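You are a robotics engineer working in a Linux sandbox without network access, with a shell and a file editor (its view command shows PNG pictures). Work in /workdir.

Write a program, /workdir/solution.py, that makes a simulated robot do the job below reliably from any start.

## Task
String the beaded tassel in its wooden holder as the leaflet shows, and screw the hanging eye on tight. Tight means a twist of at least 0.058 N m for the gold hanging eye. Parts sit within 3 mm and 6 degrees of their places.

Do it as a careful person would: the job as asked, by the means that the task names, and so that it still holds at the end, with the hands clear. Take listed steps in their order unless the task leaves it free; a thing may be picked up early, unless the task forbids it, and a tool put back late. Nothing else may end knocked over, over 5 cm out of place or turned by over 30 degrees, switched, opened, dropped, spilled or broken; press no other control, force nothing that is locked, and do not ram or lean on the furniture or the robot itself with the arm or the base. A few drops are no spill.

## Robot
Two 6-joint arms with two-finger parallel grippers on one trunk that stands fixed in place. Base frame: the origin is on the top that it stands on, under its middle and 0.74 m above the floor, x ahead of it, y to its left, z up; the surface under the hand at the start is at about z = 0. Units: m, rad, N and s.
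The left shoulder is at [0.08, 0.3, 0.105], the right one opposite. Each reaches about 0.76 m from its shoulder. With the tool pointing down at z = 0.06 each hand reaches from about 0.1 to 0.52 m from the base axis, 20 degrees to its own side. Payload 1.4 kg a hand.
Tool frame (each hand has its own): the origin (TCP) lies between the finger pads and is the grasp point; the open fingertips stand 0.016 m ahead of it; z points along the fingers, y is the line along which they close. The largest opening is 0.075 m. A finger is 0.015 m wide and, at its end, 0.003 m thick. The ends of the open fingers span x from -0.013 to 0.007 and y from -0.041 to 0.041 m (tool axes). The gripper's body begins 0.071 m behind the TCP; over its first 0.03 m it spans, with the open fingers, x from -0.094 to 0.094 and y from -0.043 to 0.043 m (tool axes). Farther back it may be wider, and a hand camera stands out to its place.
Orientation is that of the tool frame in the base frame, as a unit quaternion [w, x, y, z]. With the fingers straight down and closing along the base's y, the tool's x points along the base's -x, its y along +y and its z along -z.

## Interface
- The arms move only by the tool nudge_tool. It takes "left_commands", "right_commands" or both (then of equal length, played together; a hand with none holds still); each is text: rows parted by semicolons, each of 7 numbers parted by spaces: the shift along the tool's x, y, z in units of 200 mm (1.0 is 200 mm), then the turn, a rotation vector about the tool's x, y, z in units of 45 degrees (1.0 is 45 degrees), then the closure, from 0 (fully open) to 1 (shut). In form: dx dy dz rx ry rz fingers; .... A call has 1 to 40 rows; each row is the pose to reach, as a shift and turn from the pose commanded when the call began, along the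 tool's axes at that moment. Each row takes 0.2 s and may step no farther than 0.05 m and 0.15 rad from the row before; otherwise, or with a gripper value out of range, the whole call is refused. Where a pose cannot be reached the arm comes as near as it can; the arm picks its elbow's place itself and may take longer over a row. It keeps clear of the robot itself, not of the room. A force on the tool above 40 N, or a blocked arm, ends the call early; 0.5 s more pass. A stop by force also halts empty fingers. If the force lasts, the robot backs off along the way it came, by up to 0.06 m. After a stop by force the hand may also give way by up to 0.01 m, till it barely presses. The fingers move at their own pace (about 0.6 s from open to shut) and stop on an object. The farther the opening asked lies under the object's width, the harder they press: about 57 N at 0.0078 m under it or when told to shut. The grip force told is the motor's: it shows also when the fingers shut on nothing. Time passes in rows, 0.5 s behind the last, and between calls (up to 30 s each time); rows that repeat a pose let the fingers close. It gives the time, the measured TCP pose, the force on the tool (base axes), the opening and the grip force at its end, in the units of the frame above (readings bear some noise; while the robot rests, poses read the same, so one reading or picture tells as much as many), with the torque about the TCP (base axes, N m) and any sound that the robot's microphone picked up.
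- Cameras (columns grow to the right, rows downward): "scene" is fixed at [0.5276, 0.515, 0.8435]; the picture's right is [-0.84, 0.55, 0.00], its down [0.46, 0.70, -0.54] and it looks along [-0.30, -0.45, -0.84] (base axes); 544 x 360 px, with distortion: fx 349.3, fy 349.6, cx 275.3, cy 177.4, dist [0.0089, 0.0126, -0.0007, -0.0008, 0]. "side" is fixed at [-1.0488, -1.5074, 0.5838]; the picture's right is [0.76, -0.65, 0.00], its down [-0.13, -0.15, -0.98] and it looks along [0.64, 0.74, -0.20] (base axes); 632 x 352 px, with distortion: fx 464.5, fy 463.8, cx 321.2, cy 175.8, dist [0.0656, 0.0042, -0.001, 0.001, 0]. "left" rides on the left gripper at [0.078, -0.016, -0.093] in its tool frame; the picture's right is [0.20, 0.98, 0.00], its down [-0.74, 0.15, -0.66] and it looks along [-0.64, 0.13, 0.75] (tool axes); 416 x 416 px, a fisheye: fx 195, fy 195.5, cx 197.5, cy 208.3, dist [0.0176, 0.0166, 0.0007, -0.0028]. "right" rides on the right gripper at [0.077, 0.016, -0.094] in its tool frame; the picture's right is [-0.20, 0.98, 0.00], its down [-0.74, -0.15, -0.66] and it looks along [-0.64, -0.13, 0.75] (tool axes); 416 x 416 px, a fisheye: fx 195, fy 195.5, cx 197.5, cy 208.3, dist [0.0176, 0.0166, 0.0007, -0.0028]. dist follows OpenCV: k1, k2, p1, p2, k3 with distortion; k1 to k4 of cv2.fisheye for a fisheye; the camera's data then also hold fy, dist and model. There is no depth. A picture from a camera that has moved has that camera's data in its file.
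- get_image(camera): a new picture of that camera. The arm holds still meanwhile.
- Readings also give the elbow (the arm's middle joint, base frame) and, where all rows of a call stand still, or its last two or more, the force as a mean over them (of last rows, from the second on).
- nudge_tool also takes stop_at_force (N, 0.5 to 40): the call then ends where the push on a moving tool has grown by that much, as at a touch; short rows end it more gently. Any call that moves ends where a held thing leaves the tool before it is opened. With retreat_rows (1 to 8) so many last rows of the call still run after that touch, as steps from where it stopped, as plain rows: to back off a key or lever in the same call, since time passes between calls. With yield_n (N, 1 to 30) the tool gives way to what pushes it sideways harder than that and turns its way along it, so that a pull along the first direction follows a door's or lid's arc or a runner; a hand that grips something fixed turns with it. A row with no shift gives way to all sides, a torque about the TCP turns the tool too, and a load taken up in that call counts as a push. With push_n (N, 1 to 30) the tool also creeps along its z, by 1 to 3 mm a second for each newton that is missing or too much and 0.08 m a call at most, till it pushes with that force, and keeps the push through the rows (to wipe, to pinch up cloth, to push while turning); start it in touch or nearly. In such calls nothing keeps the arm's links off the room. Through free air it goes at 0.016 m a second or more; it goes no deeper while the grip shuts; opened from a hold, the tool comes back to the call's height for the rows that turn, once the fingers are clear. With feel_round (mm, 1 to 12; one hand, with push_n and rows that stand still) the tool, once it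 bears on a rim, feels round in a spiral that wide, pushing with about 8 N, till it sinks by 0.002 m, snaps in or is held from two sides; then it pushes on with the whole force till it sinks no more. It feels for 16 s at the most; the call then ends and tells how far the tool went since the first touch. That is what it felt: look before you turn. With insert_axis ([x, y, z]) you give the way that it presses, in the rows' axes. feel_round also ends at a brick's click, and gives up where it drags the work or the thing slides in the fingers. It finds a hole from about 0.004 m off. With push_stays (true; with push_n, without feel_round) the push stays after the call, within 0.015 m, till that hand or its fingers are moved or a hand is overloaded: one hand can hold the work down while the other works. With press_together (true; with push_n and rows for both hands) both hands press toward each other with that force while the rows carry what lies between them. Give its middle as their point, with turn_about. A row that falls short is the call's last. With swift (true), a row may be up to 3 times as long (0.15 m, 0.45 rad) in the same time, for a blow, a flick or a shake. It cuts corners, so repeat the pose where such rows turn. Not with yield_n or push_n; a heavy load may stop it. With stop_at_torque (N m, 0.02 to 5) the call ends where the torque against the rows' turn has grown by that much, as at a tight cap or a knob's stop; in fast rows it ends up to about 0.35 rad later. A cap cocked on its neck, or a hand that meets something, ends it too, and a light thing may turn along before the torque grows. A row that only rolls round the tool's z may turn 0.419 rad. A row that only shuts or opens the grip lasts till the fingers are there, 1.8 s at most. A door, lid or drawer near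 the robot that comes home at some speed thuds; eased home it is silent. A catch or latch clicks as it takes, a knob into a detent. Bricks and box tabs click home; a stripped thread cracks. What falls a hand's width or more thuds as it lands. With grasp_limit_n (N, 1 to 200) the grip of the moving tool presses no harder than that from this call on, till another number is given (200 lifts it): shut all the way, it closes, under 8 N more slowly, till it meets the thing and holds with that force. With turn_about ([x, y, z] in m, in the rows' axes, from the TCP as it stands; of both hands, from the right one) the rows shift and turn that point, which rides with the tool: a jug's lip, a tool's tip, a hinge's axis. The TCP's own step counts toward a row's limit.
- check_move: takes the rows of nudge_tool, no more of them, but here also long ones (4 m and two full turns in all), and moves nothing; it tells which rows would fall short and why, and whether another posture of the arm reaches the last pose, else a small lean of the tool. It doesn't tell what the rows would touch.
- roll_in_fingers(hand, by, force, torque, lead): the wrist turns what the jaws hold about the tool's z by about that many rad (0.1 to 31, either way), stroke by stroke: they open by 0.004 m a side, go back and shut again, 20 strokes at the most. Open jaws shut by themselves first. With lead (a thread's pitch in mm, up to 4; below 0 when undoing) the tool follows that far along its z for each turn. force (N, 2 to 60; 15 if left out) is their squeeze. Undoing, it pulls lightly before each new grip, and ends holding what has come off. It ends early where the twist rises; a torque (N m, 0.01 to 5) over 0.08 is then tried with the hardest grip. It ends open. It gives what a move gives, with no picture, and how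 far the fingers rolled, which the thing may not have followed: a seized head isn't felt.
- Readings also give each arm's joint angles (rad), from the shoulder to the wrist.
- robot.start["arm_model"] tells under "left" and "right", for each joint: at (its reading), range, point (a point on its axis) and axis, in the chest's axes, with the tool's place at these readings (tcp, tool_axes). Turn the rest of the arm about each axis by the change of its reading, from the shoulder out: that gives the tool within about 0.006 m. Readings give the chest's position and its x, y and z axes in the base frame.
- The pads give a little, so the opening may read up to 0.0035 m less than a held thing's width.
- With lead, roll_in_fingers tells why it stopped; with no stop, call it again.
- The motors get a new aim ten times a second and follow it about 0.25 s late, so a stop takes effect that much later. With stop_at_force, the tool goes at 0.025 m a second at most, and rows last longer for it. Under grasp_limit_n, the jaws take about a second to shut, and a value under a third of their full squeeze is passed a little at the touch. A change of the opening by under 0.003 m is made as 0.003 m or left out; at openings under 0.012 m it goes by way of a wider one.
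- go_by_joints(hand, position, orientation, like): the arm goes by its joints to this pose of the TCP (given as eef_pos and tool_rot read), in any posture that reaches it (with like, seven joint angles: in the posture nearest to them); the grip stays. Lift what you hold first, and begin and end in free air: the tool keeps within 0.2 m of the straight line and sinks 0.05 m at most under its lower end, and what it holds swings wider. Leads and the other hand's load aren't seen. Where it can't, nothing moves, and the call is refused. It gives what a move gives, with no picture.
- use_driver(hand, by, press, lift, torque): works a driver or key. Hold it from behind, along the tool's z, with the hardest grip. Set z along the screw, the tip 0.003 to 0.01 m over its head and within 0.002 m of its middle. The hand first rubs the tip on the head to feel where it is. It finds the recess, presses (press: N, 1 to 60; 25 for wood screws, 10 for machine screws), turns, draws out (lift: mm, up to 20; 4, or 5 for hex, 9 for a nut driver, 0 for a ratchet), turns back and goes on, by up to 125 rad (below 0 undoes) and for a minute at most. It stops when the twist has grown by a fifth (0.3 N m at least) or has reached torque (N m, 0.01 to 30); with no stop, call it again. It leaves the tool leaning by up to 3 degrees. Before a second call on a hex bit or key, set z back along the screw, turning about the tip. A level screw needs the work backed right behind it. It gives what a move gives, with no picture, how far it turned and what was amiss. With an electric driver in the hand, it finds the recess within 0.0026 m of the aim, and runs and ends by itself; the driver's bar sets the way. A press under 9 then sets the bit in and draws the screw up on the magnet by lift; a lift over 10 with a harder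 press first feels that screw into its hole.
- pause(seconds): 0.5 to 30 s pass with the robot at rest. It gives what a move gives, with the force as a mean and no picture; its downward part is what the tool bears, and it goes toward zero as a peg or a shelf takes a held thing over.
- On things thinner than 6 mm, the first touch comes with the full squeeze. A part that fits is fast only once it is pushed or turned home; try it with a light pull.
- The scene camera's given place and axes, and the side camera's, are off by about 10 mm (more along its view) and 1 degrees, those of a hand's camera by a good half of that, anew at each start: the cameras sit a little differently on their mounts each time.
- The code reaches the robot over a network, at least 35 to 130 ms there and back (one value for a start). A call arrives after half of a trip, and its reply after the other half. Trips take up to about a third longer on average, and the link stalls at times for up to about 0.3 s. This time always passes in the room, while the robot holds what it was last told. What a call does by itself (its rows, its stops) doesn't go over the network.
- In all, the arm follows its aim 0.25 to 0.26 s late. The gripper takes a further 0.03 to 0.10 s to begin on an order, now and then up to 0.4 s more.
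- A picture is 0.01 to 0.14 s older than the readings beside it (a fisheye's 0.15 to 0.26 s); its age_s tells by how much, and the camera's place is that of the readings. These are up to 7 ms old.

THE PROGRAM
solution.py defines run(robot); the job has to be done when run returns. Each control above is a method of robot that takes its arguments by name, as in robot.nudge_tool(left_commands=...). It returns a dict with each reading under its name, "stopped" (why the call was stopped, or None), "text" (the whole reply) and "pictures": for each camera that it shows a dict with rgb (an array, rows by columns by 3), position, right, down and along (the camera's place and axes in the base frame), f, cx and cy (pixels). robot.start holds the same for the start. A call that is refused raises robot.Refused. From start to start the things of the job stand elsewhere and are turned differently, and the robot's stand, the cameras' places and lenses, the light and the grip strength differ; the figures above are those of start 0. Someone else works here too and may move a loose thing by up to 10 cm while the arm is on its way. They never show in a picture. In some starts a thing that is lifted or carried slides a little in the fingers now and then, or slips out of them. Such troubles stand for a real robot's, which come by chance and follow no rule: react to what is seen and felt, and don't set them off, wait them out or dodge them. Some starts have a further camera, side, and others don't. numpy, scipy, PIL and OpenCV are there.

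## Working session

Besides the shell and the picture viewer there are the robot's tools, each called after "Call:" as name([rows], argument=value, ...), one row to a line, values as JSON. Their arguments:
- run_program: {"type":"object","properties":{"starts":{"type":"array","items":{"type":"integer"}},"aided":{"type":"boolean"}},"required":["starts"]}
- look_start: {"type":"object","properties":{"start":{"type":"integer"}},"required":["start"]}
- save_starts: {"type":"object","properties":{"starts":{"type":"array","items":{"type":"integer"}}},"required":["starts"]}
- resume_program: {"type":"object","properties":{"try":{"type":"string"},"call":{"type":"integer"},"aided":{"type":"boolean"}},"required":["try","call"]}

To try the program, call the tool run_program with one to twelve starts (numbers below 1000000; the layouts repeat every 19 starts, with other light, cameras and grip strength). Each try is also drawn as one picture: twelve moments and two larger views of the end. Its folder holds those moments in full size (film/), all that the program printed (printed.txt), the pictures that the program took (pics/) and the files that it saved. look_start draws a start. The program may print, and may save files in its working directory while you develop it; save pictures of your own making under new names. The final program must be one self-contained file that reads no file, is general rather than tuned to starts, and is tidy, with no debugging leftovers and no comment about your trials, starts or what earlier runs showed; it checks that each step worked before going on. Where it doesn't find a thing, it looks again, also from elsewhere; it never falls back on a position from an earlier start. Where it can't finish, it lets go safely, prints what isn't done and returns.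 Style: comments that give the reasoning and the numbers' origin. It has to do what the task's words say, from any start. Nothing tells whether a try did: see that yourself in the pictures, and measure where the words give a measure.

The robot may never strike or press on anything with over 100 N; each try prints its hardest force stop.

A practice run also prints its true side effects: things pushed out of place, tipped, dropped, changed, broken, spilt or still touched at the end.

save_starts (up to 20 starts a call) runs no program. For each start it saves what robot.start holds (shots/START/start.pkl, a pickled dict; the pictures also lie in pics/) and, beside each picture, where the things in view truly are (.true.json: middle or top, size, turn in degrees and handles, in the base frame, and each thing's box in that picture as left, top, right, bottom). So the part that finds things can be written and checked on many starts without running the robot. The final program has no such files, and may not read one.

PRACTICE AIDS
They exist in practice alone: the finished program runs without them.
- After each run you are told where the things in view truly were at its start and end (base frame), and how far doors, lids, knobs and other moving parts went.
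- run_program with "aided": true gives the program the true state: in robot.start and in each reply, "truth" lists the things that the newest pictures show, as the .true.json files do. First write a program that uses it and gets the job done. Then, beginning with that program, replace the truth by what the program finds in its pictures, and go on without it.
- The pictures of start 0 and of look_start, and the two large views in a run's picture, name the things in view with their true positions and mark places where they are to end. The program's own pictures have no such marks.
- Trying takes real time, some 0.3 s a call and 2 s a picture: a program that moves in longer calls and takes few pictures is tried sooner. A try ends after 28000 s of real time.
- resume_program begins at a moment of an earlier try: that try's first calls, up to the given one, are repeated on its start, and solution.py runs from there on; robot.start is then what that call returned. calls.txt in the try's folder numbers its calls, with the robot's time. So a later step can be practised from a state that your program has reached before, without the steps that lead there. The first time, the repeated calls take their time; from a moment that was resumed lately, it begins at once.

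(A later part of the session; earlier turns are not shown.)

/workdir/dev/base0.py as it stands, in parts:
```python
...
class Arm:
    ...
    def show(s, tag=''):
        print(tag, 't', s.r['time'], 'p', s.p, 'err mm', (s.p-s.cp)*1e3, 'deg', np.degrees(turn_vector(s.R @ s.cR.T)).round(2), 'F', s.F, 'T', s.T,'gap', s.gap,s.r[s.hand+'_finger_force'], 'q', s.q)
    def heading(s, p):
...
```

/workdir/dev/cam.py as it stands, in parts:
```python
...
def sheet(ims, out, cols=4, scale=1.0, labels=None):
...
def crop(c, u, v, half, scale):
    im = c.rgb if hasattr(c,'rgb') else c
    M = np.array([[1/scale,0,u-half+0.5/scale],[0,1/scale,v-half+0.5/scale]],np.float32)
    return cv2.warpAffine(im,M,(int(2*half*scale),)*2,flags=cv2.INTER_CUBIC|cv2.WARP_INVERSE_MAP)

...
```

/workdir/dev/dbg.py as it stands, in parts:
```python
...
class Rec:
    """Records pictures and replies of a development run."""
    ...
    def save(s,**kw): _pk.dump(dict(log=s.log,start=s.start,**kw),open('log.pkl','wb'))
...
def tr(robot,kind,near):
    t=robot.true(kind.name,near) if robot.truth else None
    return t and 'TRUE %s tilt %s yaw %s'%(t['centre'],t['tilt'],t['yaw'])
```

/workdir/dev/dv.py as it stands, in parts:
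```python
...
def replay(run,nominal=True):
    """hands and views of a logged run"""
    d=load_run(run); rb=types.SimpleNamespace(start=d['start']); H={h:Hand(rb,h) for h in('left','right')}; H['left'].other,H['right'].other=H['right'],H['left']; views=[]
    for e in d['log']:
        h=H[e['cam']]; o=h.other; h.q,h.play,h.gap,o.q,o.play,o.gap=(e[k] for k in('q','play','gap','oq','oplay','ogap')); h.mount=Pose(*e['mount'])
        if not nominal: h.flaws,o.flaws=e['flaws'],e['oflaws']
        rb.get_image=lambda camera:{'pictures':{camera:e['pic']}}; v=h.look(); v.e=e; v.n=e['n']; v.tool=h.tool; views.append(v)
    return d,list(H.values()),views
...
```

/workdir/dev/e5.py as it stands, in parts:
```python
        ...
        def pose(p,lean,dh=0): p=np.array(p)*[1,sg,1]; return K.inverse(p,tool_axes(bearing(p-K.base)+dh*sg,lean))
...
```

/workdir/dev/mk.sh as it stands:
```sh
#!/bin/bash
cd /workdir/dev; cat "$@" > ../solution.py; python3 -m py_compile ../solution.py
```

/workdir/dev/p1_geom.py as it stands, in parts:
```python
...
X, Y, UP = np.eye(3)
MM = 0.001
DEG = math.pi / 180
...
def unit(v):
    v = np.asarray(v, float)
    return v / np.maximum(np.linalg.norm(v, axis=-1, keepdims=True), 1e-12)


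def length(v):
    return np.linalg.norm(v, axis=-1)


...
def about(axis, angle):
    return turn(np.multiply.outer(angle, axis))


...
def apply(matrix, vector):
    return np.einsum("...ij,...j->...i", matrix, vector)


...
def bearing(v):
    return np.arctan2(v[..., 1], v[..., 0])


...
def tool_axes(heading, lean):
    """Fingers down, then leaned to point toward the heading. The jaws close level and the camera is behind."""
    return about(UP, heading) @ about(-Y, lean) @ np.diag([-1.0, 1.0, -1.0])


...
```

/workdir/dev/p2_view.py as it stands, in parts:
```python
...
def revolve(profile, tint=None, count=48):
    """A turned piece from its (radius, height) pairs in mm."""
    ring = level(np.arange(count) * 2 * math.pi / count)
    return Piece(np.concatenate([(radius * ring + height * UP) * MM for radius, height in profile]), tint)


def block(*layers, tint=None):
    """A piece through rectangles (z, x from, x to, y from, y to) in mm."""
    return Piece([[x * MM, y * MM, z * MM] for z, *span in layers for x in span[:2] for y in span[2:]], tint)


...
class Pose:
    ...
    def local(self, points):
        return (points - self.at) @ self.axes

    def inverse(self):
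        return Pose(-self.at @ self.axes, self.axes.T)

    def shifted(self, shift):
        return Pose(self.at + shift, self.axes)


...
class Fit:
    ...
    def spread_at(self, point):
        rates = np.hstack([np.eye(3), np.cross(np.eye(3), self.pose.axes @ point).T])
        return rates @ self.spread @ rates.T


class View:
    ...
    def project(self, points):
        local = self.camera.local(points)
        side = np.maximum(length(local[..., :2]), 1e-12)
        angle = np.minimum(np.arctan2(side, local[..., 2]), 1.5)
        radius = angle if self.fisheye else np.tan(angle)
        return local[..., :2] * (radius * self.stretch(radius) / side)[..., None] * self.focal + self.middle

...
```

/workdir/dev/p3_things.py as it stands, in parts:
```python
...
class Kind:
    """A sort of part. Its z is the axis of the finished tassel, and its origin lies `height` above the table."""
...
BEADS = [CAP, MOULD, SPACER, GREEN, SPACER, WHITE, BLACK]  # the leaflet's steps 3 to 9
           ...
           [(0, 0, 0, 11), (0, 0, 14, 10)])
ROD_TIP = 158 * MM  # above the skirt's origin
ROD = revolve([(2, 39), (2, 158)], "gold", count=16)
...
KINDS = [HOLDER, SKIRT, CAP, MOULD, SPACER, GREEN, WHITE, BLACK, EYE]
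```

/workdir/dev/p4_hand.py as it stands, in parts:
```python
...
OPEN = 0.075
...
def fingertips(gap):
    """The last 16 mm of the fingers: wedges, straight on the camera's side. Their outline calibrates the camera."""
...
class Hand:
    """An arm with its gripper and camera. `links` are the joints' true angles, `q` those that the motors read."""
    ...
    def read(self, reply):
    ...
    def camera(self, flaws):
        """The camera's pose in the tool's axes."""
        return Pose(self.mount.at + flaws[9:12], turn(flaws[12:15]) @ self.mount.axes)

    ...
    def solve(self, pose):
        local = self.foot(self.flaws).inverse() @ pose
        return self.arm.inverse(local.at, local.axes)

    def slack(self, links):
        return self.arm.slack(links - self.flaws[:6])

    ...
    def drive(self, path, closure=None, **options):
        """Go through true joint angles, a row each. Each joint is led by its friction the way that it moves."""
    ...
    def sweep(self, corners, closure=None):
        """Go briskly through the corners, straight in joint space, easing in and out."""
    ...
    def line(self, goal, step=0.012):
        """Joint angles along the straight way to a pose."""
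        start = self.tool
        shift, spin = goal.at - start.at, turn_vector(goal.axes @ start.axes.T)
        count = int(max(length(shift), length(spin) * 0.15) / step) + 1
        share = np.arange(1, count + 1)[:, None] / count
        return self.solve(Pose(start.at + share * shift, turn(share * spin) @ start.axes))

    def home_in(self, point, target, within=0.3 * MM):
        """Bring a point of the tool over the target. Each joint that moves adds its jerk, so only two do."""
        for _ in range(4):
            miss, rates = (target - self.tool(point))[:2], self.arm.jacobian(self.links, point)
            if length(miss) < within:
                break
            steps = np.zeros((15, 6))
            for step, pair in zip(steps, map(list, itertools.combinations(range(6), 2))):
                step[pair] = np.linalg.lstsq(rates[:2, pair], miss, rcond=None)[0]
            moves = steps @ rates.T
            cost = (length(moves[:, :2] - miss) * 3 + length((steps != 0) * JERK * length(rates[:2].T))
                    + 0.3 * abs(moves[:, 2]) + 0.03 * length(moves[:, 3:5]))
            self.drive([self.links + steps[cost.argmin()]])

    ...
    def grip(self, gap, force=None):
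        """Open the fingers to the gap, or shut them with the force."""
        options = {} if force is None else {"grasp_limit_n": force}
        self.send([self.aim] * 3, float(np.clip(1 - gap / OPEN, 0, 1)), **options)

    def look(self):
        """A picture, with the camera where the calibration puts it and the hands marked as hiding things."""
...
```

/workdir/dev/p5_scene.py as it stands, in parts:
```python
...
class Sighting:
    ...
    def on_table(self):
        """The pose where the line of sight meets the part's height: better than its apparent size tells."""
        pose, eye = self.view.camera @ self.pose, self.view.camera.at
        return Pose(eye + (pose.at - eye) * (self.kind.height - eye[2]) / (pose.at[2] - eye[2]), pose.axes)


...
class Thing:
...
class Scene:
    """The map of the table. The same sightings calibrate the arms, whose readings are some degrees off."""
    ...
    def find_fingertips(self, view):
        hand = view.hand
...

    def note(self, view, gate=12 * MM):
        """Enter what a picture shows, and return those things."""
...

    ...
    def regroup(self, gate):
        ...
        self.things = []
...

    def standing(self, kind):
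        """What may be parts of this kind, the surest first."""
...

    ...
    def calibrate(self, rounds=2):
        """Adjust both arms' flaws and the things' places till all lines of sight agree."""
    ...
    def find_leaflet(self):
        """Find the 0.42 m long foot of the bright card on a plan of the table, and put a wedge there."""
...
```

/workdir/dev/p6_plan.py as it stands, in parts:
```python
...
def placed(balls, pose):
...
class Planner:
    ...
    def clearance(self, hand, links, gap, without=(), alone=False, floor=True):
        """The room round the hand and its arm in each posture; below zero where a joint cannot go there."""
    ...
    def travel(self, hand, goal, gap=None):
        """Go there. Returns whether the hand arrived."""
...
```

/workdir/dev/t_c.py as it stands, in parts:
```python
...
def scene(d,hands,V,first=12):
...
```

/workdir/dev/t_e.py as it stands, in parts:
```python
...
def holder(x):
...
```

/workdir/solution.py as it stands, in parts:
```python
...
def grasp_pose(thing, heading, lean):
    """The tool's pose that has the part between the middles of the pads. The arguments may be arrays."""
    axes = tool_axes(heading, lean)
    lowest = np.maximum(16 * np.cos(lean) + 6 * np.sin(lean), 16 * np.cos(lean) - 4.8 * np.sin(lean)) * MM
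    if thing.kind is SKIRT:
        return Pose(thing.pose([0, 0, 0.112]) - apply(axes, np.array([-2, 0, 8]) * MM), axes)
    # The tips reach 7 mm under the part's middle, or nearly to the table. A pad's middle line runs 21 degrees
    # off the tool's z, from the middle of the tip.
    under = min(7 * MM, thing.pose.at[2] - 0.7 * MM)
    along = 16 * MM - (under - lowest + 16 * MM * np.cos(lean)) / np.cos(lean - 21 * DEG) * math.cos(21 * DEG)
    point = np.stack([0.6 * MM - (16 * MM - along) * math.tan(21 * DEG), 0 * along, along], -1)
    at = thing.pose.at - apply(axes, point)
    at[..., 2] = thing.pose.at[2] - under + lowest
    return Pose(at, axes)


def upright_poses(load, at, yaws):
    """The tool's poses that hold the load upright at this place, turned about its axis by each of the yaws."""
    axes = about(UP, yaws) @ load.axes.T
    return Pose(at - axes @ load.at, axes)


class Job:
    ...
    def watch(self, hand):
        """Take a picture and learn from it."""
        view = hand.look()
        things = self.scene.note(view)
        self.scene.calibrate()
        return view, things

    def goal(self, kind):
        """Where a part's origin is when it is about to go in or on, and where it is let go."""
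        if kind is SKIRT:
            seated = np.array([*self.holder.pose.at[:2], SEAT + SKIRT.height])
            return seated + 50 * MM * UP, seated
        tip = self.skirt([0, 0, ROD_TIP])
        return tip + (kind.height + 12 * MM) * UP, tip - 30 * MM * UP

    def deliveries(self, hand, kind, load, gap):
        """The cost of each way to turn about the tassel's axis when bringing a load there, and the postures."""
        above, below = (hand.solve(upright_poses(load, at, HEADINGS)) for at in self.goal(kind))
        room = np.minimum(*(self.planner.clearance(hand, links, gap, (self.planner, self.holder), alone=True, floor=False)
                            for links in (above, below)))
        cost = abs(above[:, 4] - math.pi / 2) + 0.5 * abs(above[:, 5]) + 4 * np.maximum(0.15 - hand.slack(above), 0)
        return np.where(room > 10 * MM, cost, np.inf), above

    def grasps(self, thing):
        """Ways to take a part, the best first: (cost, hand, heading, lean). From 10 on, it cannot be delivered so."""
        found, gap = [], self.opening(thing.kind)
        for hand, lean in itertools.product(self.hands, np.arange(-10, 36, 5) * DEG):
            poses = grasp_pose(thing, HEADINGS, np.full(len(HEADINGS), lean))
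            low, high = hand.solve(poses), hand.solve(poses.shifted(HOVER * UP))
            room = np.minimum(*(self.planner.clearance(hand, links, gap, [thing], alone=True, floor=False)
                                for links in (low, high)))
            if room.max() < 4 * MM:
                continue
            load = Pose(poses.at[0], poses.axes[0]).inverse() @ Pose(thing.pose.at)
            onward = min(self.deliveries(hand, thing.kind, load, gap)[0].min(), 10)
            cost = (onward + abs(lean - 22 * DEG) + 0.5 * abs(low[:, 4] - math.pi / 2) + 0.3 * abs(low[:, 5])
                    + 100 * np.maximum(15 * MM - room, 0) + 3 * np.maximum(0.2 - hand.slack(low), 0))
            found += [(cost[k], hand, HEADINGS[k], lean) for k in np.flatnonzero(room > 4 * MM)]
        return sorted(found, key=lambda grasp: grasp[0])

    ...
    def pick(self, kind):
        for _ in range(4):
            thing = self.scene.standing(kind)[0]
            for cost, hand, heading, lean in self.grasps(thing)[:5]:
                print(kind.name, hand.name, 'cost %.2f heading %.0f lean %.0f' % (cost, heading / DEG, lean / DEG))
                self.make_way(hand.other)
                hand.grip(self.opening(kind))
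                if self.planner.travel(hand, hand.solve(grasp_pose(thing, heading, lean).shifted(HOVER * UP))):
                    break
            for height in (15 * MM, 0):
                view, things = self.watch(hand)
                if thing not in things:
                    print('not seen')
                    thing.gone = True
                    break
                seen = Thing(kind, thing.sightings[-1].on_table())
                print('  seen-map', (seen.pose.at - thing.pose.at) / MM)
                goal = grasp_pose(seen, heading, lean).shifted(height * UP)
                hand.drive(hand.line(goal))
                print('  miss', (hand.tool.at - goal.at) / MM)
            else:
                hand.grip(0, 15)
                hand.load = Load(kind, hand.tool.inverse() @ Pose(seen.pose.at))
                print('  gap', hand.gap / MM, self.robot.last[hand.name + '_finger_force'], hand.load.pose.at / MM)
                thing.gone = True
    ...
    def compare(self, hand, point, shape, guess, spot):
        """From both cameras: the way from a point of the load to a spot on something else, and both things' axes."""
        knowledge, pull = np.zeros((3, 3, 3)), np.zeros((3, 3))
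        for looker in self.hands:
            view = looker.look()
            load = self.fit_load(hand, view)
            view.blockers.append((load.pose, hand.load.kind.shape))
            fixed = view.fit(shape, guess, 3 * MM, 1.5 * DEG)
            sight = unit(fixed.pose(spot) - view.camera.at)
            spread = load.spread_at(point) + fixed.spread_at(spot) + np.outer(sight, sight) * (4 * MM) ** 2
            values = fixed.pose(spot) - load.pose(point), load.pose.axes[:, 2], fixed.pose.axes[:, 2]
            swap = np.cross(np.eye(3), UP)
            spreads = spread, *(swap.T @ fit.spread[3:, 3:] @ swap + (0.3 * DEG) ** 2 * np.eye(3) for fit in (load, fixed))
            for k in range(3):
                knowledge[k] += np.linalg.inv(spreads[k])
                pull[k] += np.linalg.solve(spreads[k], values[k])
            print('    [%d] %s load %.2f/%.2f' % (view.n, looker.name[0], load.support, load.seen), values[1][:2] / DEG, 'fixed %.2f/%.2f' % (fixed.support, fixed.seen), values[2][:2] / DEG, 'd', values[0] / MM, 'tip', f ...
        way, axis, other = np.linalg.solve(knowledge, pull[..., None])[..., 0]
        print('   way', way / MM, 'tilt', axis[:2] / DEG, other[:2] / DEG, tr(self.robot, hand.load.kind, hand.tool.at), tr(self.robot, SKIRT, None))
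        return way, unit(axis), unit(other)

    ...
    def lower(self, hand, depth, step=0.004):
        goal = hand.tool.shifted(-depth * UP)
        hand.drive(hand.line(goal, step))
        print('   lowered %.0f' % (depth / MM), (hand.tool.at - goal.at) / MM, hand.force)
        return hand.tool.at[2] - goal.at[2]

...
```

View /workdir/v/a.png

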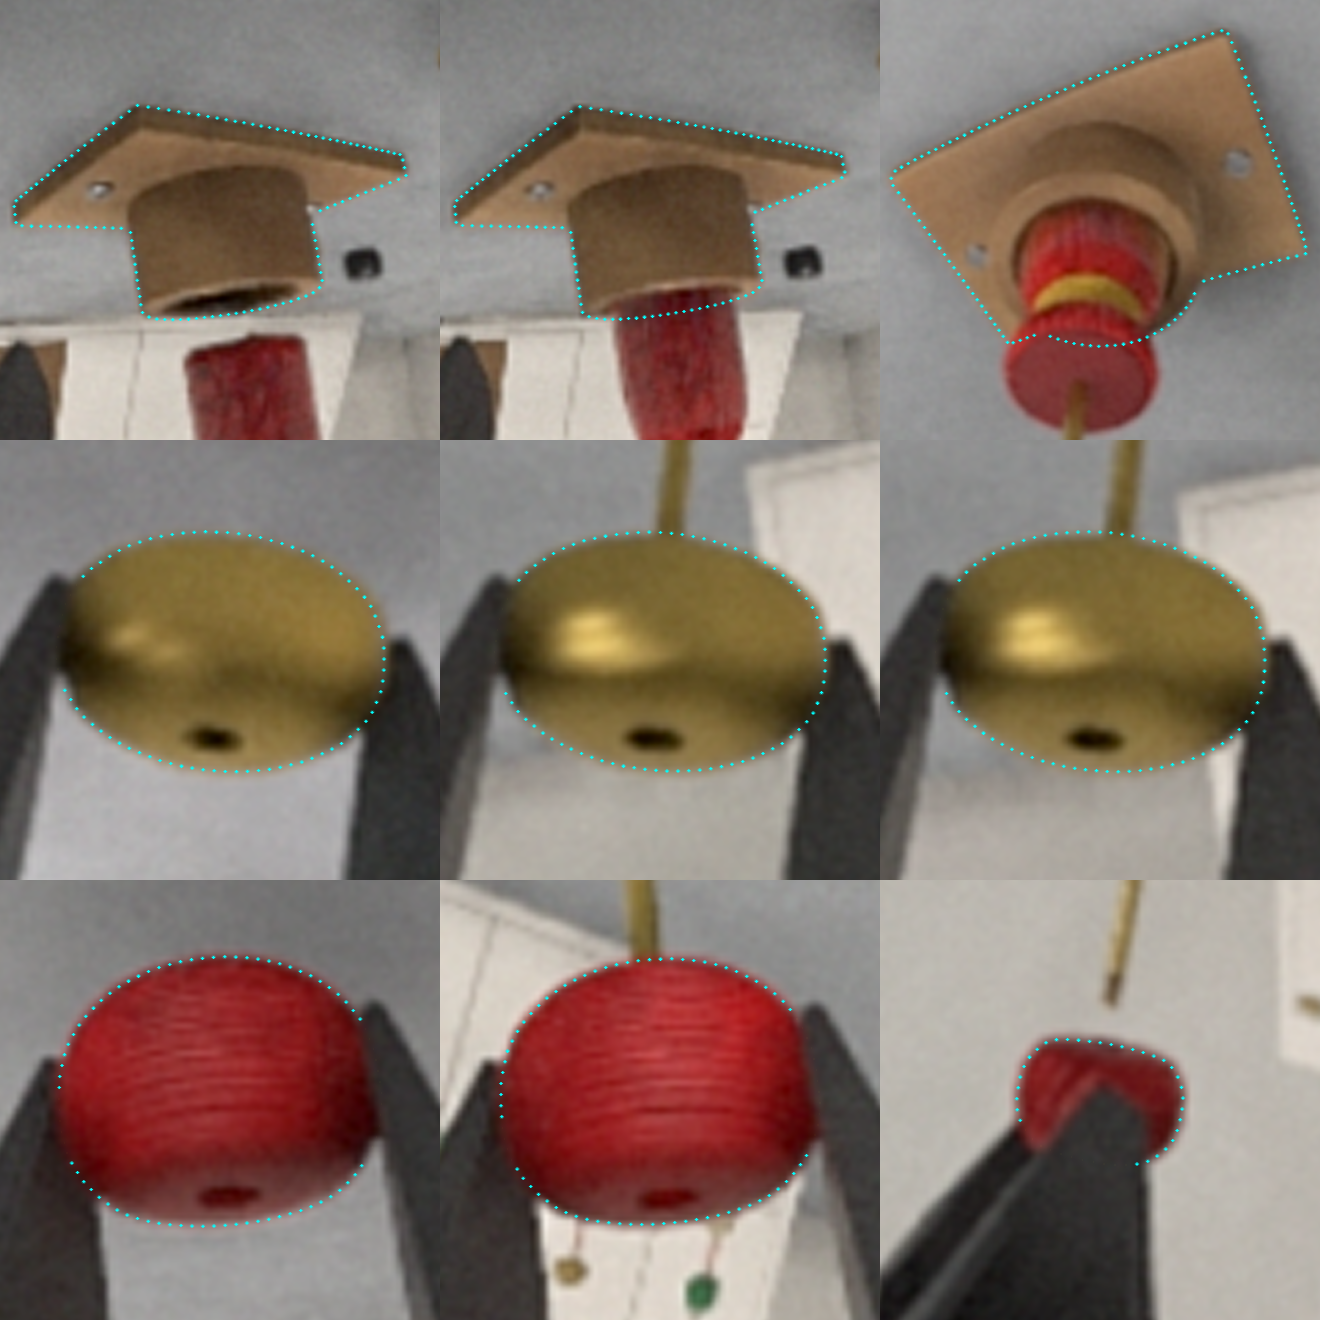

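```bash
cd /workdir/dev; python3 - <<'E'
import re
s=open('p3_things.py').read()
a=s.index('ROD_TIP = '); b=s.index('KINDS = ')
s=s[:a]+'''SKIRT_TOP, ROD_TIP = 38 * MM, 158 * MM  # above the skirt's origin


def rod(start):
    """The skirt's rod from this height up; what it comes out of hides its lower end."""
    piece = revolve([(2, start / MM), (2, 156), (1.4, 157.4), (0.3, 158)], "gold", count=16)
    piece.cut[:16] = True
    return piece


SKIRT = Kind("red tassel skirt", "red", 18 * MM, 40 * MM,
             [revolve([(16.6, -40), (17.6, -38), (17.5, -15), (16.6, 2), (14.8, 9), (12.2, 13)], "red"),
              revolve([(12.2, 13), (12.2, 24)]),
              revolve([(12.2, 24), (15, 28), (17.2, 33), (15.7, 38)], "red"), rod(SKIRT_TOP)],
             [(0, 0, z, 20) for z in (-25, 0, 25)] + [(0, 0, z, 5) for z in range(48, 160, 10)])
SEAT, RIM = 8 * MM, 40 * MM  # the floor and the rim of the holder's cup, above the table
HOLDER = Kind("wooden holder", "wood", 27 * MM, 15 * MM,
              [block((-15, -34.5, 34.5, -50, 50), (-7.5, -34.5, 34.5, -50, 50), tint="wood"),
               revolve([(27, -7.5), (27, 24), (26, 25)], "wood")],
              [(0, 0, 8, 32)] + [(x, y, -25, 22) for x in (-20, 20) for y in (-35, 0, 35)])
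'''+s[b:]
open('p3_things.py','w').write(s)

s=open('p4_hand.py').read()
s=s.replace('''    def home_in(self''','''    def settle(self, goal, within=1.2 * MM):
        """Go straight to a pose, and correct what friction leaves of the way."""
        for _ in range(3):
            stopped = self.drive(self.line(goal))
            if stopped or length(self.tool.at - goal.at) < within:
                return stopped
        return None

    def home_in(self''')
s=s.replace("+ 0.3 * abs(moves[:, 2]) + 0.03","+ 0.5 * abs(moves[:, 2]) + 0.03")
open('p4_hand.py','w').write(s)
E
cat > p7_job.py <<'E'
# ---------------------------------------------------------------- the job

# Postures (degrees) that keep the whole hand above the skirt's rod. Between them, the two hand cameras see each
# place within reach twice, and every joint turns, which the calibration needs.
SURVEY = np.array([[-30, -15, 85, 80, 90, 50], [-10, -15, 85, 80, 105, -40], [20, -10, 85, 80, 105, -100],
                   [40, -20, 90, 80, 90, 0], [50, -20, 90, 80, 75, 50], [20, -5, 80, 80, 75, 100]]) * DEG
PARK = np.array([-10, -20, 85, 75, 90, 0]) * DEG
HOVER = 45 * MM
HEADINGS = np.arange(-180, 180, 10) * DEG


@dataclass
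class Load:
    kind: Kind
    pose: Pose  # in the tool's axes


def grasp_pose(thing, heading, lean):
    """The tool's pose that has the part between the middles of the pads. The arguments may be arrays."""
    axes = tool_axes(heading, lean)
    lowest = np.maximum(16 * np.cos(lean) + 6 * np.sin(lean), 16 * np.cos(lean) - 4.8 * np.sin(lean)) * MM
    if thing.kind is SKIRT:
        return Pose(thing.pose([0, 0, 0.112]) - apply(axes, np.array([-2, 0, 8]) * MM), axes)
    # The tips reach 7 mm under the part's middle, or nearly to the table. A pad's middle line runs 21 degrees
    # off the tool's z, from the middle of the tip.
    under = min(7 * MM, thing.pose.at[2] - 0.7 * MM)
    along = 16 * MM - (under - lowest + 16 * MM * np.cos(lean)) / np.cos(lean - 21 * DEG) * math.cos(21 * DEG)
    point = np.stack([0.6 * MM - (16 * MM - along) * math.tan(21 * DEG), 0 * along, along], -1)
    at = thing.pose.at - apply(axes, point)
    at[..., 2] = thing.pose.at[2] - under + lowest
    return Pose(at, axes)


def upright_poses(load, at, yaws):
    """The tool's poses that hold the load upright at this place, turned about its axis by each of the yaws."""
    axes = about(UP, yaws) @ load.axes.T
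    return Pose(at - axes @ load.at, axes)


class Job:
    def __init__(self, robot):
        self.robot = robot
        self.hands = left, right = Hand(robot, "left"), Hand(robot, "right")
        left.other, right.other = right, left
        self.scene = Scene(self.hands)
        self.planner = Planner(self.scene)
        self.holder = self.skirt = None
        self.strung = []

    def survey(self):
        for hand in self.hands:
            # Straight up first, as the skirt may stand close by. Higher up the wrist has to lean outward.
            start = hand.tool
            hand.drive([hand.solve(Pose(start.at + rise * UP, about(-Y, 4 * (rise - 0.02)) @ start.axes))
                        for rise in np.arange(1, 8) * 0.02])
            hand.sweep([PARK])
        for hand in self.hands:
            for posture in SURVEY:
                hand.sweep([posture])
                view = hand.look()
                self.scene.find_fingertips(view)
                self.scene.note(view, 40 * MM)
            hand.sweep([PARK])
        for gate in (25, 12):
            self.scene.calibrate(4)
            self.scene.regroup(gate * MM)
        self.scene.calibrate()
        self.scene.find_leaflet()
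        self.holder = self.scene.standing(HOLDER)[0]

    def watch(self, hand):
        """Take a picture and learn from it."""
        view = hand.look()
        things = self.scene.note(view)
        self.scene.calibrate()
        return view, things

    @property
    def top(self):
        """The top of the last part on the rod, above the skirt's origin."""
        return SKIRT_TOP + sum(2 * kind.height for kind in self.strung)

    def goal(self, kind):
        """Where a part's origin is when it is about to go in or on, and where it is let go."""
        if kind is SKIRT:
            seated = np.array([*self.holder.pose.at[:2], SEAT + SKIRT.height])
            return seated + 47 * MM * UP, seated
        tip = self.skirt([0, 0, ROD_TIP])
        return tip + (kind.height + 13 * MM) * UP, tip - min(30 * MM, ROD_TIP - self.top - kind.height) * UP

    def deliveries(self, hand, kind, load, gap):
        """The cost of each way to turn about the tassel's axis when bringing a load there, and the postures."""
        above, below = (hand.solve(upright_poses(load, at, HEADINGS)) for at in self.goal(kind))
        room = np.minimum(*(self.planner.clearance(hand, links, gap, (self.planner, self.holder), alone=True, floor=False)
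                            for links in (above, below)))
        cost = abs(above[:, 4] - math.pi / 2) + 0.5 * abs(above[:, 5]) + 4 * np.maximum(0.15 - hand.slack(above), 0)
        return np.where(room > 10 * MM, cost, np.inf), above

    def grasps(self, thing):
        """Ways to take a part, the best first: (cost, hand, heading, lean). From 10 on, it cannot be delivered so."""
        found, gap = [], self.opening(thing.kind)
        for hand, lean in itertools.product(self.hands, np.arange(-10, 36, 5) * DEG):
            poses = grasp_pose(thing, HEADINGS, np.full(len(HEADINGS), lean))
            low, high = hand.solve(poses), hand.solve(poses.shifted(HOVER * UP))
            room = np.minimum(*(self.planner.clearance(hand, links, gap, [thing], alone=True, floor=False)
                                for links in (low, high)))
            if room.max() < 4 * MM:
                continue
            load = Pose(poses.at[0], poses.axes[0]).inverse() @ Pose(thing.pose.at)
            onward = min(self.deliveries(hand, thing.kind, load, gap)[0].min(), 10)
            cost = (onward + abs(lean - 22 * DEG) + 0.5 * abs(low[:, 4] - math.pi / 2) + 0.3 * abs(low[:, 5])
                    + 100 * np.maximum(15 * MM - room, 0) + 3 * np.maximum(0.2 - hand.slack(low), 0))
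            found += [(cost[k], hand, HEADINGS[k], lean) for k in np.flatnonzero(room > 4 * MM)]
        return sorted(found, key=lambda grasp: grasp[0])

    @staticmethod
    def opening(kind):
        return 30 * MM if kind is SKIRT else 2 * kind.radius + 18 * MM

    def make_way(self, hand):
        if length(hand.links - PARK) > 0.2:
            self.planner.travel(hand, PARK)

    def pick(self, kind):
        for _ in range(4):
            thing = self.scene.standing(kind)[0]
            for cost, hand, heading, lean in self.grasps(thing)[:5]:
                say(kind.name, hand.name, 'cost %.2f heading %.0f lean %.0f' % (cost, heading / DEG, lean / DEG))
                self.make_way(hand.other)
                hand.grip(self.opening(kind))
                if self.planner.travel(hand, hand.solve(grasp_pose(thing, heading, lean).shifted(HOVER * UP))):
                    break
            for height in (15 * MM, 0):
                view, things = self.watch(hand)
                if thing not in things:
                    say('not seen')
                    thing.gone = True
                    break
                seen = Thing(kind, thing.sightings[-1].on_table())
                goal = grasp_pose(seen, heading, lean).shifted(height * UP)
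                hand.settle(goal, 5 * MM if height else 1.5 * MM)
                say('  seen-map', (seen.pose.at - thing.pose.at) / MM, 'miss', (hand.tool.at - goal.at) / MM, hand.force)
            else:
                hand.look()  #D
                hand.grip(0, 15)
                hand.load = Load(kind, hand.tool.inverse() @ Pose(seen.pose.at))
                say('  gap', hand.gap / MM, self.robot.last[hand.name + '_finger_force'], hand.load.pose.at / MM)
                thing.gone = True
                hand.drive(hand.line(hand.tool.shifted((60 * MM if kind is SKIRT else HOVER) * UP)))
                view = hand.look()
                fit = self.fit_load(view, hand.tool, hand.load)
                say('  in hand', hand.gap / MM, '%.2f/%.2f' % (fit.support, fit.seen), hand.tool.local(fit.pose.at) / MM, fit.pose.axes[:2, 2] / DEG, tr(self.robot, kind, fit.pose.at))
                return hand

    def fit_load(self, view, tool, load):
        return view.fit(load.kind.shape, tool @ load.pose, 2.5 * MM, 1.5 * DEG)

    def observe(self, watcher, target):
        """Post a hand where its camera sees the target at right angles to the other's."""
        heading, lean, back = (grid.ravel() for grid in np.meshgrid(HEADINGS, np.array([35, 45, 55]) * DEG, [0.09, 0.11, 0.14, 0.18]))
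        axes = tool_axes(heading, lean)
        links = watcher.solve(Pose(target + back[:, None] * unit(axes @ watcher.mount.at) + 0.015 * UP, axes))
        room = self.planner.clearance(watcher, links, OPEN)
        across = abs(np.sin(heading - bearing(target - watcher.other.tool(watcher.other.mount.at))))
        cost = np.where(room > 25 * MM, 10 * back - 2 * across + 0.3 * abs(links[:, 4] - math.pi / 2) + abs(lean - 45 * DEG), np.inf)
        for k in np.argsort(cost)[:4]:
            say('  watcher %.0f %.0f %.2f across %.2f' % (heading[k] / DEG, lean[k] / DEG, back[k], across[k]))
            if np.isfinite(cost[k]) and self.planner.travel(watcher, links[k], OPEN):
                return

    def compare(self, hand, point, shape, guess, spot):
        """From both cameras: the way from a point of the load to a spot on something else.

        The unknowns are those two places and the offset between the two arms' calibrations.
        """
        knowledge, pull = np.diag(np.repeat([0, 0, (6 * MM) ** -2], 3)), np.zeros(9)

        def learn(unknowns, fit, part, origin=0):
            rates = np.kron(unknowns, np.eye(3))
            sight = unit(fit.pose(part) - view.camera.at)
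            weight = np.linalg.inv(fit.spread_at(part) + np.outer(sight, sight) * (3 * MM) ** 2 + np.eye(3) * (0.2 * MM) ** 2)
            knowledge[:] += rates.T @ weight @ rates
            pull[:] += rates.T @ weight @ (fit.pose(part) - origin)

        for looker in (hand, hand.other):
            view, tool, foreign = looker.look(), hand.tool, int(looker is not hand)
            if foreign:
                own, (_, pieces) = view.blockers
                view.blockers = [own]
                fingers = view.fit(fingertips(hand.gap), tool, 5 * MM, 1 * DEG, (9, 6, 3, 2))
                learn([0, 0, 1], fingers, 10 * MM * UP, tool(10 * MM * UP))
                guess, tool = guess.shifted(fingers.pose.at - tool.at), fingers.pose
                view.blockers.append((tool, pieces))
                say('    fingers %.2f/%.2f' % (fingers.support, fingers.seen), (tool.at - hand.tool.at) / MM)
            load = self.fit_load(view, tool, hand.load)
            view.blockers.append((load.pose, hand.load.kind.shape))
            fixed = view.fit(shape, guess, 4 * MM, 1.5 * DEG, (8, 5, 3, 2))
            learn([1, 0, foreign], load, point)
            learn([0, 1, foreign], fixed, spot)
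            say('    [%d] %s load %.2f/%.2f' % (view.n, looker.name[0], load.support, load.seen), tool.local(load.pose.at) / MM, 'fixed %.2f/%.2f' % (fixed.support, fixed.seen), fixed.pose(spot) / MM, 'd', (fixed.pose(spot) - load.pose(point)) / MM)
        held, target, offset = np.linalg.solve(knowledge, pull).reshape(3, 3)
        say('   way', (target - held) / MM, 'offset', offset / MM, 'held', hand.tool.local(held) / MM, tr(self.robot, hand.load.kind, hand.tool.at))
        return target - held

    def align(self, hand, point, shape, guess, spot, above, within):
        for attempt in range(6):
            way = self.compare(hand, point, shape, guess, spot)
            held = hand.load.pose(point)
            target = hand.tool(held) + way + above * UP
            if length(way[:2]) < within and abs(way[2] + above) < 4 * MM:
                return way
            if abs(way[2] + above) > 2.5 * MM or length(way[:2]) > 3 * MM:
                hand.drive(hand.line(hand.tool.shifted(way + above * UP), 0.004))
            hand.home_in(held, target)
            say('   moved', (hand.tool(held) - target) / MM)
        return way

    def lower(self, hand, depth, step=0.004):
        goal = hand.tool.shifted(-depth * UP)
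        hand.drive(hand.line(goal, step))
        say('   lowered %.0f' % (depth / MM), (hand.tool.at - goal.at) / MM, hand.force)
        return hand.tool.at[2] - goal.at[2]

    def seat_skirt(self):
        hand = self.pick(SKIRT)
        cost, above = self.deliveries(hand, SKIRT, hand.load.pose, hand.gap)
        say(self.planner.travel(hand, above[cost.argmin()]))
        self.observe(hand.other, self.holder.pose.at + 0.04 * UP)
        way = self.align(hand, -SKIRT.height * UP, HOLDER.shape, self.holder.pose, (RIM - HOLDER.height) * UP, 8 * MM, 0.8 * MM)
        self.lower(hand, 10 * MM - way[2])
        self.lower(hand, RIM - SEAT - 8 * MM)
        hand.grip(30 * MM)
        hand.load = None
        self.skirt = Pose(self.goal(SKIRT)[1])
        self.planner.built = placed(SKIRT.balls, self.skirt)
        self.scene.kinds.remove(SKIRT)
        hand.drive(hand.line(hand.tool.shifted(-0.05 * unit(hand.tool.axes[:, 2] * (1, 1, 0)) + 0.02 * UP)))
        hand.look()
        say(tr(self.robot, SKIRT, None))

    def string(self, kind):
        hand = self.pick(kind)
        cost, above = self.deliveries(hand, kind, hand.load.pose, hand.gap)
        say(self.planner.travel(hand, above[cost.argmin()]))
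        self.observe(hand.other, self.skirt([0, 0, ROD_TIP]))
        args = hand, -kind.height * UP, [rod(self.top + 5 * MM)], self.skirt, ROD_TIP * UP
        way = self.align(*args, 6 * MM, 0.7 * MM)
        self.lower(hand, 8 * MM - way[2], 0.002)
        self.compare(*args)  #D
        self.lower(hand, min(60 * MM, ROD_TIP - self.top - 2 * MM) - 8 * MM)
        hand.grip(self.opening(kind))
        hand.load = None
        self.planner.built = np.vstack([self.planner.built, placed([(0, 0, (self.top + kind.height) / MM, kind.radius / MM)], self.skirt)])
        self.strung.append(kind)
        hand.drive(hand.line(hand.tool.shifted(-0.04 * unit(hand.tool.axes[:, 2] * (1, 1, 0)) + 0.03 * UP)))
        hand.look()
        hand.other.look()
        say(tr(self.robot, kind, self.skirt.at), tr(self.robot, SKIRT, None))
E
cat >> dbg.py <<'E'
say=print
def _rebuild(name): return object.__new__(globals()[name])
class _P(_pk.Pickler):
    def persistent_id(s,o):
        if isinstance(o,Kind): return ('kind',o.name)
        if isinstance(o,Rec): return ('robot','')
        if isinstance(o,type) and globals().get(o.__name__) is o and o.__name__ in('Job','Hand','Scene','Planner','Thing','Sighting','Pose','View','Piece','Kinematics','Load','Stance'): return ('class',o.__name__)
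        if isinstance(o,np.ndarray) and o.ndim==3 and o.shape[0]>300: return ('none','')
def checkpoint(job):
    with open('state_%d.pkl'%(job.robot.n+job.robot.base),'wb') as f: _P(f).dump(job)
    print('CHECKPOINT',job.robot.n+job.robot.base,'t=%.0f'%job.robot.last['time'])
def restore(robot,path):
    class U(_pk.Unpickler):
        def persistent_load(s,p): return {'kind':lambda:next(k for k in KINDS if k.name==p[1]),'robot':lambda:robot,'class':lambda:globals()[p[1]],'none':lambda:None}[p[0]]()
    robot.base=int(path.split('_')[-1][:-4]); return U(open(path,'rb')).load()
Rec.base=0
E
cat > e8.py <<'E'
def run(robot):
    robot=Rec(robot); job=Job(robot)
    try:
        job.survey(); checkpoint(job); job.seat_skirt()
        for kind in BEADS:
            checkpoint(job); job.string(kind)
        checkpoint(job)
    finally: robot.save()
E
./mk.sh p[1-7]_*.py dbg.py e8.py
```

```text
(no output)
```

Call:
run_program(starts=[0], aided=true)

```text
start 0: the program crashed; ended at 401 s after 319 calls; force stops 0; side effects: none; picture: runs/013_start0/film.png
truly, at the start (base frame, m): red tassel skirt middle [0.459, 0.392, 0.099], turned 91.0 degrees; gold bell cap middle [0.211, -0.203, 0.008], turned -31.0 degrees; red cord mould middle [0.362, -0.237, 0.012], turned 18.0 degrees; gold spacer ring middle [0.289, -0.17, 0.005], turned 154.0 degrees; green bead middle [0.315, -0.117, 0.011], turned 65.0 degrees; gold spacer ring middle [0.381, 0.145, 0.005], turned -40.0 degrees; white bead middle [0.269, 0.218, 0.009], turned -179.0 degrees; black bead middle [0.388, 0.2, 0.008], turned 169.0 degrees; gold hanging eye middle [0.21, 0.034, 0.009], turned 117.0 degrees; beaded tassel leaflet middle [0.624, 0.159, 0.133], turned -92.0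 degrees
truly, at the end (base frame, m): red tassel skirt middle [0.318, 0.049, 0.107], turned 35.0 degrees; gold bell cap middle [0.317, 0.049, 0.094], turned 0.0 degrees; red cord mould middle [0.318, 0.049, 0.114], turned 64.0 degrees; gold spacer ring middle [0.318, 0.049, 0.13], turned -164.0 degrees; green bead middle [0.318, 0.049, 0.145], turned 85.0 degrees; gold spacer ring middle [0.317, 0.049, 0.16], turned -60.0 degrees; white bead middle [0.269, 0.218, 0.009], turned -179.0 degrees; black bead middle [0.388, 0.2, 0.008], turned 169.0 degrees; gold hanging eye middle [0.21, 0.034, 0.009], turned 117.0 degrees; beaded tassel leaflet middle [0.624, 0.159, 0.133], turned -92.0 degrees
05.18] d [  3.49  -1.98 -13.34]
    fingers 0.82/1.00 [ 0.07 -1.97 -6.22]
    [285] r load 1.00/0.33 [ 3.37  1.07 10.27] fixed 1.00/1.00 [319.16  52.23 203.3 ] d [  2.26  -2.58 -12.63]
   way [  3.36  -1.92 -12.97] offset [ 1.34 -1.12 -4.62] held [ 7.16 -0.46 15.98] TRUE [0.315, 0.051, 0.223] tilt 1 yaw -60.0
   moved [ 0.35 -0.02 -0.31]
    [291] l load 0.94/0.71 [ 4.07 -0.17 13.96] fixed 0.96/0.96 [319.01  54.49 204.12] d [-1.42  1.3  -7.13]
    fingers 0.89/1.00 [-1.69 -1.55 -1.72]
    [292] r load 1.00/0.67 [ 2.92  0.52 14.53] fixed 0.94/1.00 [317.67  50.77 204.28] d [-2.48 -0.72 -5.2 ]
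   way [-0.95  0.99 -7.53] offset [-1.33 -1.3  -1.41] held [ 5.36 -0.06 18.89] TRUE [0.318, 0.048, 0.216] tilt 1 yaw -60.0
   moved [-0.22  0.    1.2 ]
    [296] l load 0.94/0.71 [ 3.93 -0.19 14.16] fixed 0.97/0.85 [320.9   53.25 205.97] d [ 1.48 -0.75 -4.85]
    fingers 0.83/1.00 [-1.11 -0.7  -1.95]
    [297] r load 0.94/0.67 [ 2.98  0.57 13.85] fixed 1.00/1.00 [317.69  50.86 202.29] d [-1.68 -2.67 -7.24]
   way [ 0.55 -0.21 -7.41] offset [-0.85 -0.65 -1.42] held [ 5.57 -0.18 18.46] TRUE [0.317, 0.049, 0.215] tilt 1 yaw -60.0
   lowered 15 [-0.19  0.36  0.3 ] [ 1.6 -2.5  2.6]
    [299] l load 0.97/0.71 [ 3.99 -0.17 14.06] fixed 1.00/0.54 [320.37  53.98 205.98] d [ 1.28 -0.54 10.23]
    fingers 0.44/1.00 [-0.61 -0.1  -5.49]
    [300] r load 1.00/0.33 [ 1.11  1.11 10.23] fixed 1.00/0.72 [318.77  52.14 200.52] d [-1.39 -2.66  5.56]
   way [ 1.01 -0.46  8.05] offset [ 1.13 -0.52 -2.93] held [ 6.47 -0.3  16.9 ] TRUE [0.317, 0.05, 0.2] tilt 1 yaw -60.0
   lowered 40 [-2.03 -0.79  0.57] [ 2.5 -1.4  1.8]
TRUE [0.318, 0.049, 0.13] tilt 0 yaw -164.0 TRUE [0.318, 0.049, 0.107] tilt 0 yaw 35.0
CHECKPOINT 305 t=377
white bead left cost 0.09 heading -20 lean 25
  seen-map [-0.34 -0.35  0.  ] miss [-0.78  0.07  0.52] [-0.5  0.4  1. ]
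not seen
white bead right cost 0.21 heading -10 lean 30
not seen
Traceback (most recent call last):
  File "solution.py", line 1281, in run
    checkpoint(job); job.string(kind)
                     ~~~~~~~~~~^^^^^^
  File "solution.py", line 1208, in string
    hand = self.pick(kind)
  File "solution.py", line 1092, in pick
    thing = self.scene.standing(kind)[0]
            ~~~~~~~~~~~~~~~~~~~~~~~~~^^^
IndexError: list index out of range
```

```bash
cd /workdir/dev; grep -E "cost|way|moved|lowered|CHECK|in hand|miss|^TRUE" ../runs/013_start0/printed.txt | cut -c1-170 | sed -n 1,75p; python3 - <<'E'
from dv import *
d,H,V=replay('013',nominal=False)
print([(v.n,v.hand.name[0]) for v in V[-6:]])
w=np.array([.272,.221,.009])
ims=[crop(v.e['pic']['rgb'],*v.project(w),40,5) for v in V[-3:-1]]+[crop(v.e['pic']['rgb'],*v.project(np.array([.32,.053,.2])),40,5) for v in V if v.n in (284,285,291,292,299,300)]
sheet(ims,'/workdir/v/a.png',cols=4)
E
```

```text
CHECKPOINT 30 t=75
red tassel skirt left cost 0.09 heading 10 lean 20
red tassel skirt left cost 0.12 heading 10 lean 25
red tassel skirt left cost 0.13 heading 20 lean 20
red tassel skirt left cost 0.16 heading 20 lean 25
  seen-map [-0.26 -0.87  0.  ] miss [ 0.79  0.8  -3.68] [3.5 1.3 1.9]
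  seen-map [ 0.67 -0.18  0.  ] miss [-0.59 -1.04  0.26] [ 0.7 -0.4  1.4]
  in hand 3.0 0.99/0.64 [ 42.77   0.14 110.67] [ 0.25 -0.17] TRUE [0.46, 0.391, 0.159] tilt 0 yaw 91.0
   way [  4.4   -1.28 -12.89] offset [ 2.06 -0.1   1.41] held [ 59.67  -0.   146.89] TRUE [0.313, 0.05, 0.151] tilt 1 yaw 31.0
   moved [ 1.39  0.04 -0.54]
   way [-0.42  0.83 -7.3 ] offset [ 1.28 -0.7   1.57] held [ 59.93  -0.05 146.49] TRUE [0.318, 0.049, 0.146] tilt 0 yaw 38.0
   moved [-1.76 -1.36 -1.07]
   way [ 1.37  0.98 -6.99] offset [ 1.55 -0.55  1.45] held [ 59.99   0.06 146.79] TRUE [0.316, 0.048, 0.145] tilt 1 yaw 34.0
   moved [-0.17 -0.35 -0.61]
   way [ 0.5   0.44 -7.2 ] offset [ 1.   -0.6   1.23] held [ 59.9   -0.03 146.57] TRUE [0.317, 0.049, 0.145] tilt 1 yaw 35.0
   lowered 17 [ 0.52 -0.32  0.39] [ 1.8 -1.7  1. ]
   lowered 24 [ 0.23 -0.59  2.01] [ 0.9 -1.3  1.4]
TRUE [0.318, 0.049, 0.107] tilt 0 yaw 35.0
CHECKPOINT 76 t=132
gold bell cap left cost 0.11 heading -70 lean 25
  seen-map [ 0.12  0.31 -0.  ] miss [ 0.02 -2.78  0.53] [ 0.   0.5 -1.4]
  seen-map [ 0.56 -0.01  0.  ] miss [ 0.1  -1.45  0.78] [-0.1 -5.1  1.7]
  in hand 39.0 0.70/0.83 [-1.55  0.34 15.73] [ 1.62 -2.39] TRUE [0.209, -0.202, 0.05] tilt 1 yaw -32.0
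   way [  1.2    1.31 -18.4 ] offset [ 0.03 -2.25 -0.31] held [ 2.74  0.69 21.37] TRUE [0.316, 0.047, 0.234] tilt 1 yaw -2.0
   moved [-0.04 -0.21 -1.85]
   way [ 0.36  1.   -4.71] offset [ 0.43 -1.84 -1.02] held [ 3.19  0.31 20.91] TRUE [0.317, 0.047, 0.219] tilt 1 yaw -2.0
   moved [ 1.02 -1.06 -1.  ]
   way [-1.01  0.97 -6.37] offset [ 0.28 -1.94 -0.32] held [ 2.87  0.5  21.33] TRUE [0.318, 0.047, 0.22] tilt 1 yaw -1.0
   moved [-0.02 -0.02  0.31]
   way [ 0.47  0.11 -5.46] offset [-0.04 -1.63 -0.72] held [ 2.85  0.04 21.4 ] TRUE [0.317, 0.049, 0.219] tilt 1 yaw -1.0
   lowered 13 [-0.41  0.52 -0.75] [ 3.  -2.2  1.4]
   way [ 0.48 -0.27 11.47] offset [-0.47 -2.76 -0.37] held [ 2.83  0.23 21.49] TRUE [0.317, 0.049, 0.205] tilt 1 yaw -1.0
   lowered 52 [-1.8  -1.67 -0.03] [ 1.9 -0.6  1.4]
TRUE [0.317, 0.049, 0.094] tilt 0 yaw 0.0 TRUE [0.318, 0.049, 0.107] tilt 0 yaw 35.0
CHECKPOINT 118 t=179
red cord mould right cost 0.22 heading 10 lean 30
  seen-map [ 0.1  -0.06 -0.  ] miss [-1.03 -1.43 -0.5 ] [-0.2  1.1  0.5]
  seen-map [ 0.34  0.21 -0.  ] miss [-0.52  0.7  -0.92] [0.8 0.  1.4]
  in hand 35.2 1.00/0.73 [-1.5   0.15 10.31] [ 2.56 -0.38] TRUE [0.361, -0.237, 0.055] tilt 0 yaw 18.0
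   way [  2.59  -1.18 -12.36] offset [-5.6   1.18 -2.67] held [ 3.39 -0.22 22.4 ] TRUE [0.317, 0.052, 0.227] tilt 1 yaw 59.0
   moved [ 0.21  0.2  -2.22]
   way [ 0.39 -1.16 -8.16] offset [-4.24  1.25 -3.85] held [ 4.33  0.41 20.18] TRUE [0.319, 0.052, 0.219] tilt 1 yaw 60.0
   moved [1.67 1.96 3.2 ]
   way [-2.4  -2.53 -3.97] offset [-2.84  1.44 -3.82] held [ 4.3   0.49 20.35] TRUE [0.321, 0.053, 0.22] tilt 2 yaw 61.0
   moved [-0.12 -0.41 -0.64]
   way [ -0.44   0.72 -10.62] offset [-2.72  1.74 -2.81] held [ 4.07  0.37 20.42] TRUE [0.319, 0.049, 0.222] tilt 2 yaw 62.0
   moved [-0.16  0.2  -1.21]
   way [ 0.16  0.62 -3.04] offset [-2.43  1.57 -2.31] held [ 4.44  0.17 20.16] TRUE [0.319, 0.05, 0.216] tilt 2 yaw 61.0
   lowered 11 [-0.05 -0.39  0.96] [2.4 2.7 2.3]
   way [1.   1.01 7.99] offset [-2.82  1.36 -2.74] held [ 4.6   0.45 19.59] TRUE [0.319, 0.05, 0.205] tilt 2 yaw 61.0
   lowered 52 [-0.82  1.04 -0.27] [2.7 2.  1.3]
TRUE [0.318, 0.049, 0.114] tilt 0 yaw 64.0 TRUE [0.318, 0.049, 0.107] tilt 0 yaw 35.0
CHECKPOINT 168 t=230
gold spacer ring left cost 0.25 heading -80 lean 25
  seen-map [-0.32  0.22  0.  ] miss [ 1.56 -0.62  2.95] [-0.4  0.2  0.7]
  seen-map [1.03 0.63 0.  ] miss [-0.41 -0.37  0.77] [-0.2 -0.5  0.1]
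  in hand 22.9 1.00/0.69 [ 1.23 -0.2  13.77] [ 0.72 -0.01] TRUE [0.287, -0.171, 0.044] tilt 1 yaw 154.0
   way [  4.08   0.15 -11.67] offset [-1.09 -0.32 -1.88] held [ 2.41 -0.09 18.53] TRUE [0.314, 0.049, 0.22] tilt 0 yaw -165.0
   moved [-0.18 -0.06 -1.73]
   way [-0.14 -0.95 -2.02] offset [-1.74 -0.39 -1.03] held [ 2.78 -0.24 18.15] TRUE [0.318, 0.05, 0.213] tilt 1 yaw -165.0
   moved [-0.01  0.08 -0.78]
   way [-0.76 -0.28 -8.08] offset [-1.29  0.22 -1.12] held [ 2.48 -0.23 18.45] TRUE [0.319, 0.049, 0.216] tilt 1 yaw -165.0
   moved [ 0.45 -0.53  2.3 ]
   way [-0.93  0.79 -9.56] offset [ 0.21  0.62 -1.33] held [ 2.58 -0.18 18.42] TRUE [0.319, 0.048, 0.217] tilt 1 yaw -165.0
   moved [ 0.12 -0.01 -0.06]
   way [-0.01 -0.16 -1.67] offset [-1.07 -0.56 -1.11] held [ 2.41 -0.12 18.54] TRUE [0.318, 0.049, 0.213] tilt 1 yaw -165.0
   moved [ 0.22 -0.05 -2.33]
   way [ 0.26 -0.16 -6.3 ] offset [-1.5  -0.58 -1.62] held [ 2.47 -0.06 18.38] TRUE [0.318, 0.049, 0.215] tilt 1 yaw -164.0
   lowered 14 [0.82 0.16 0.45] [ 3.  -2.   2.8]
   way [-0.28  0.53  8.69] offset [ 1.15  0.07 -2.65] held [ 2.89 -0.25 17.69] TRUE [0.318, 0.048, 0.201] tilt 1 yaw -164.0
   lowered 52 [-1.17  0.03  0.27] [ 2.6 -1.   1.2]
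TRUE [0.318, 0.049, 0.131] tilt 0 yaw -164.0 TRUE [0.318, 0.049, 0.107] tilt 0 yaw 35.0
CHECKPOINT 218 t=283
green bead left cost 0.11 heading -60 lean 25
  seen-map [ 1.75  0.47 -0.  ] miss [ 0.5  -2.49  1.3 ] [-0.6 -1.2  1.4]
[(300, 'r'), (304, 'l'), (305, 'r'), (311, 'l'), (313, 'l'), (319, 'r')]
```

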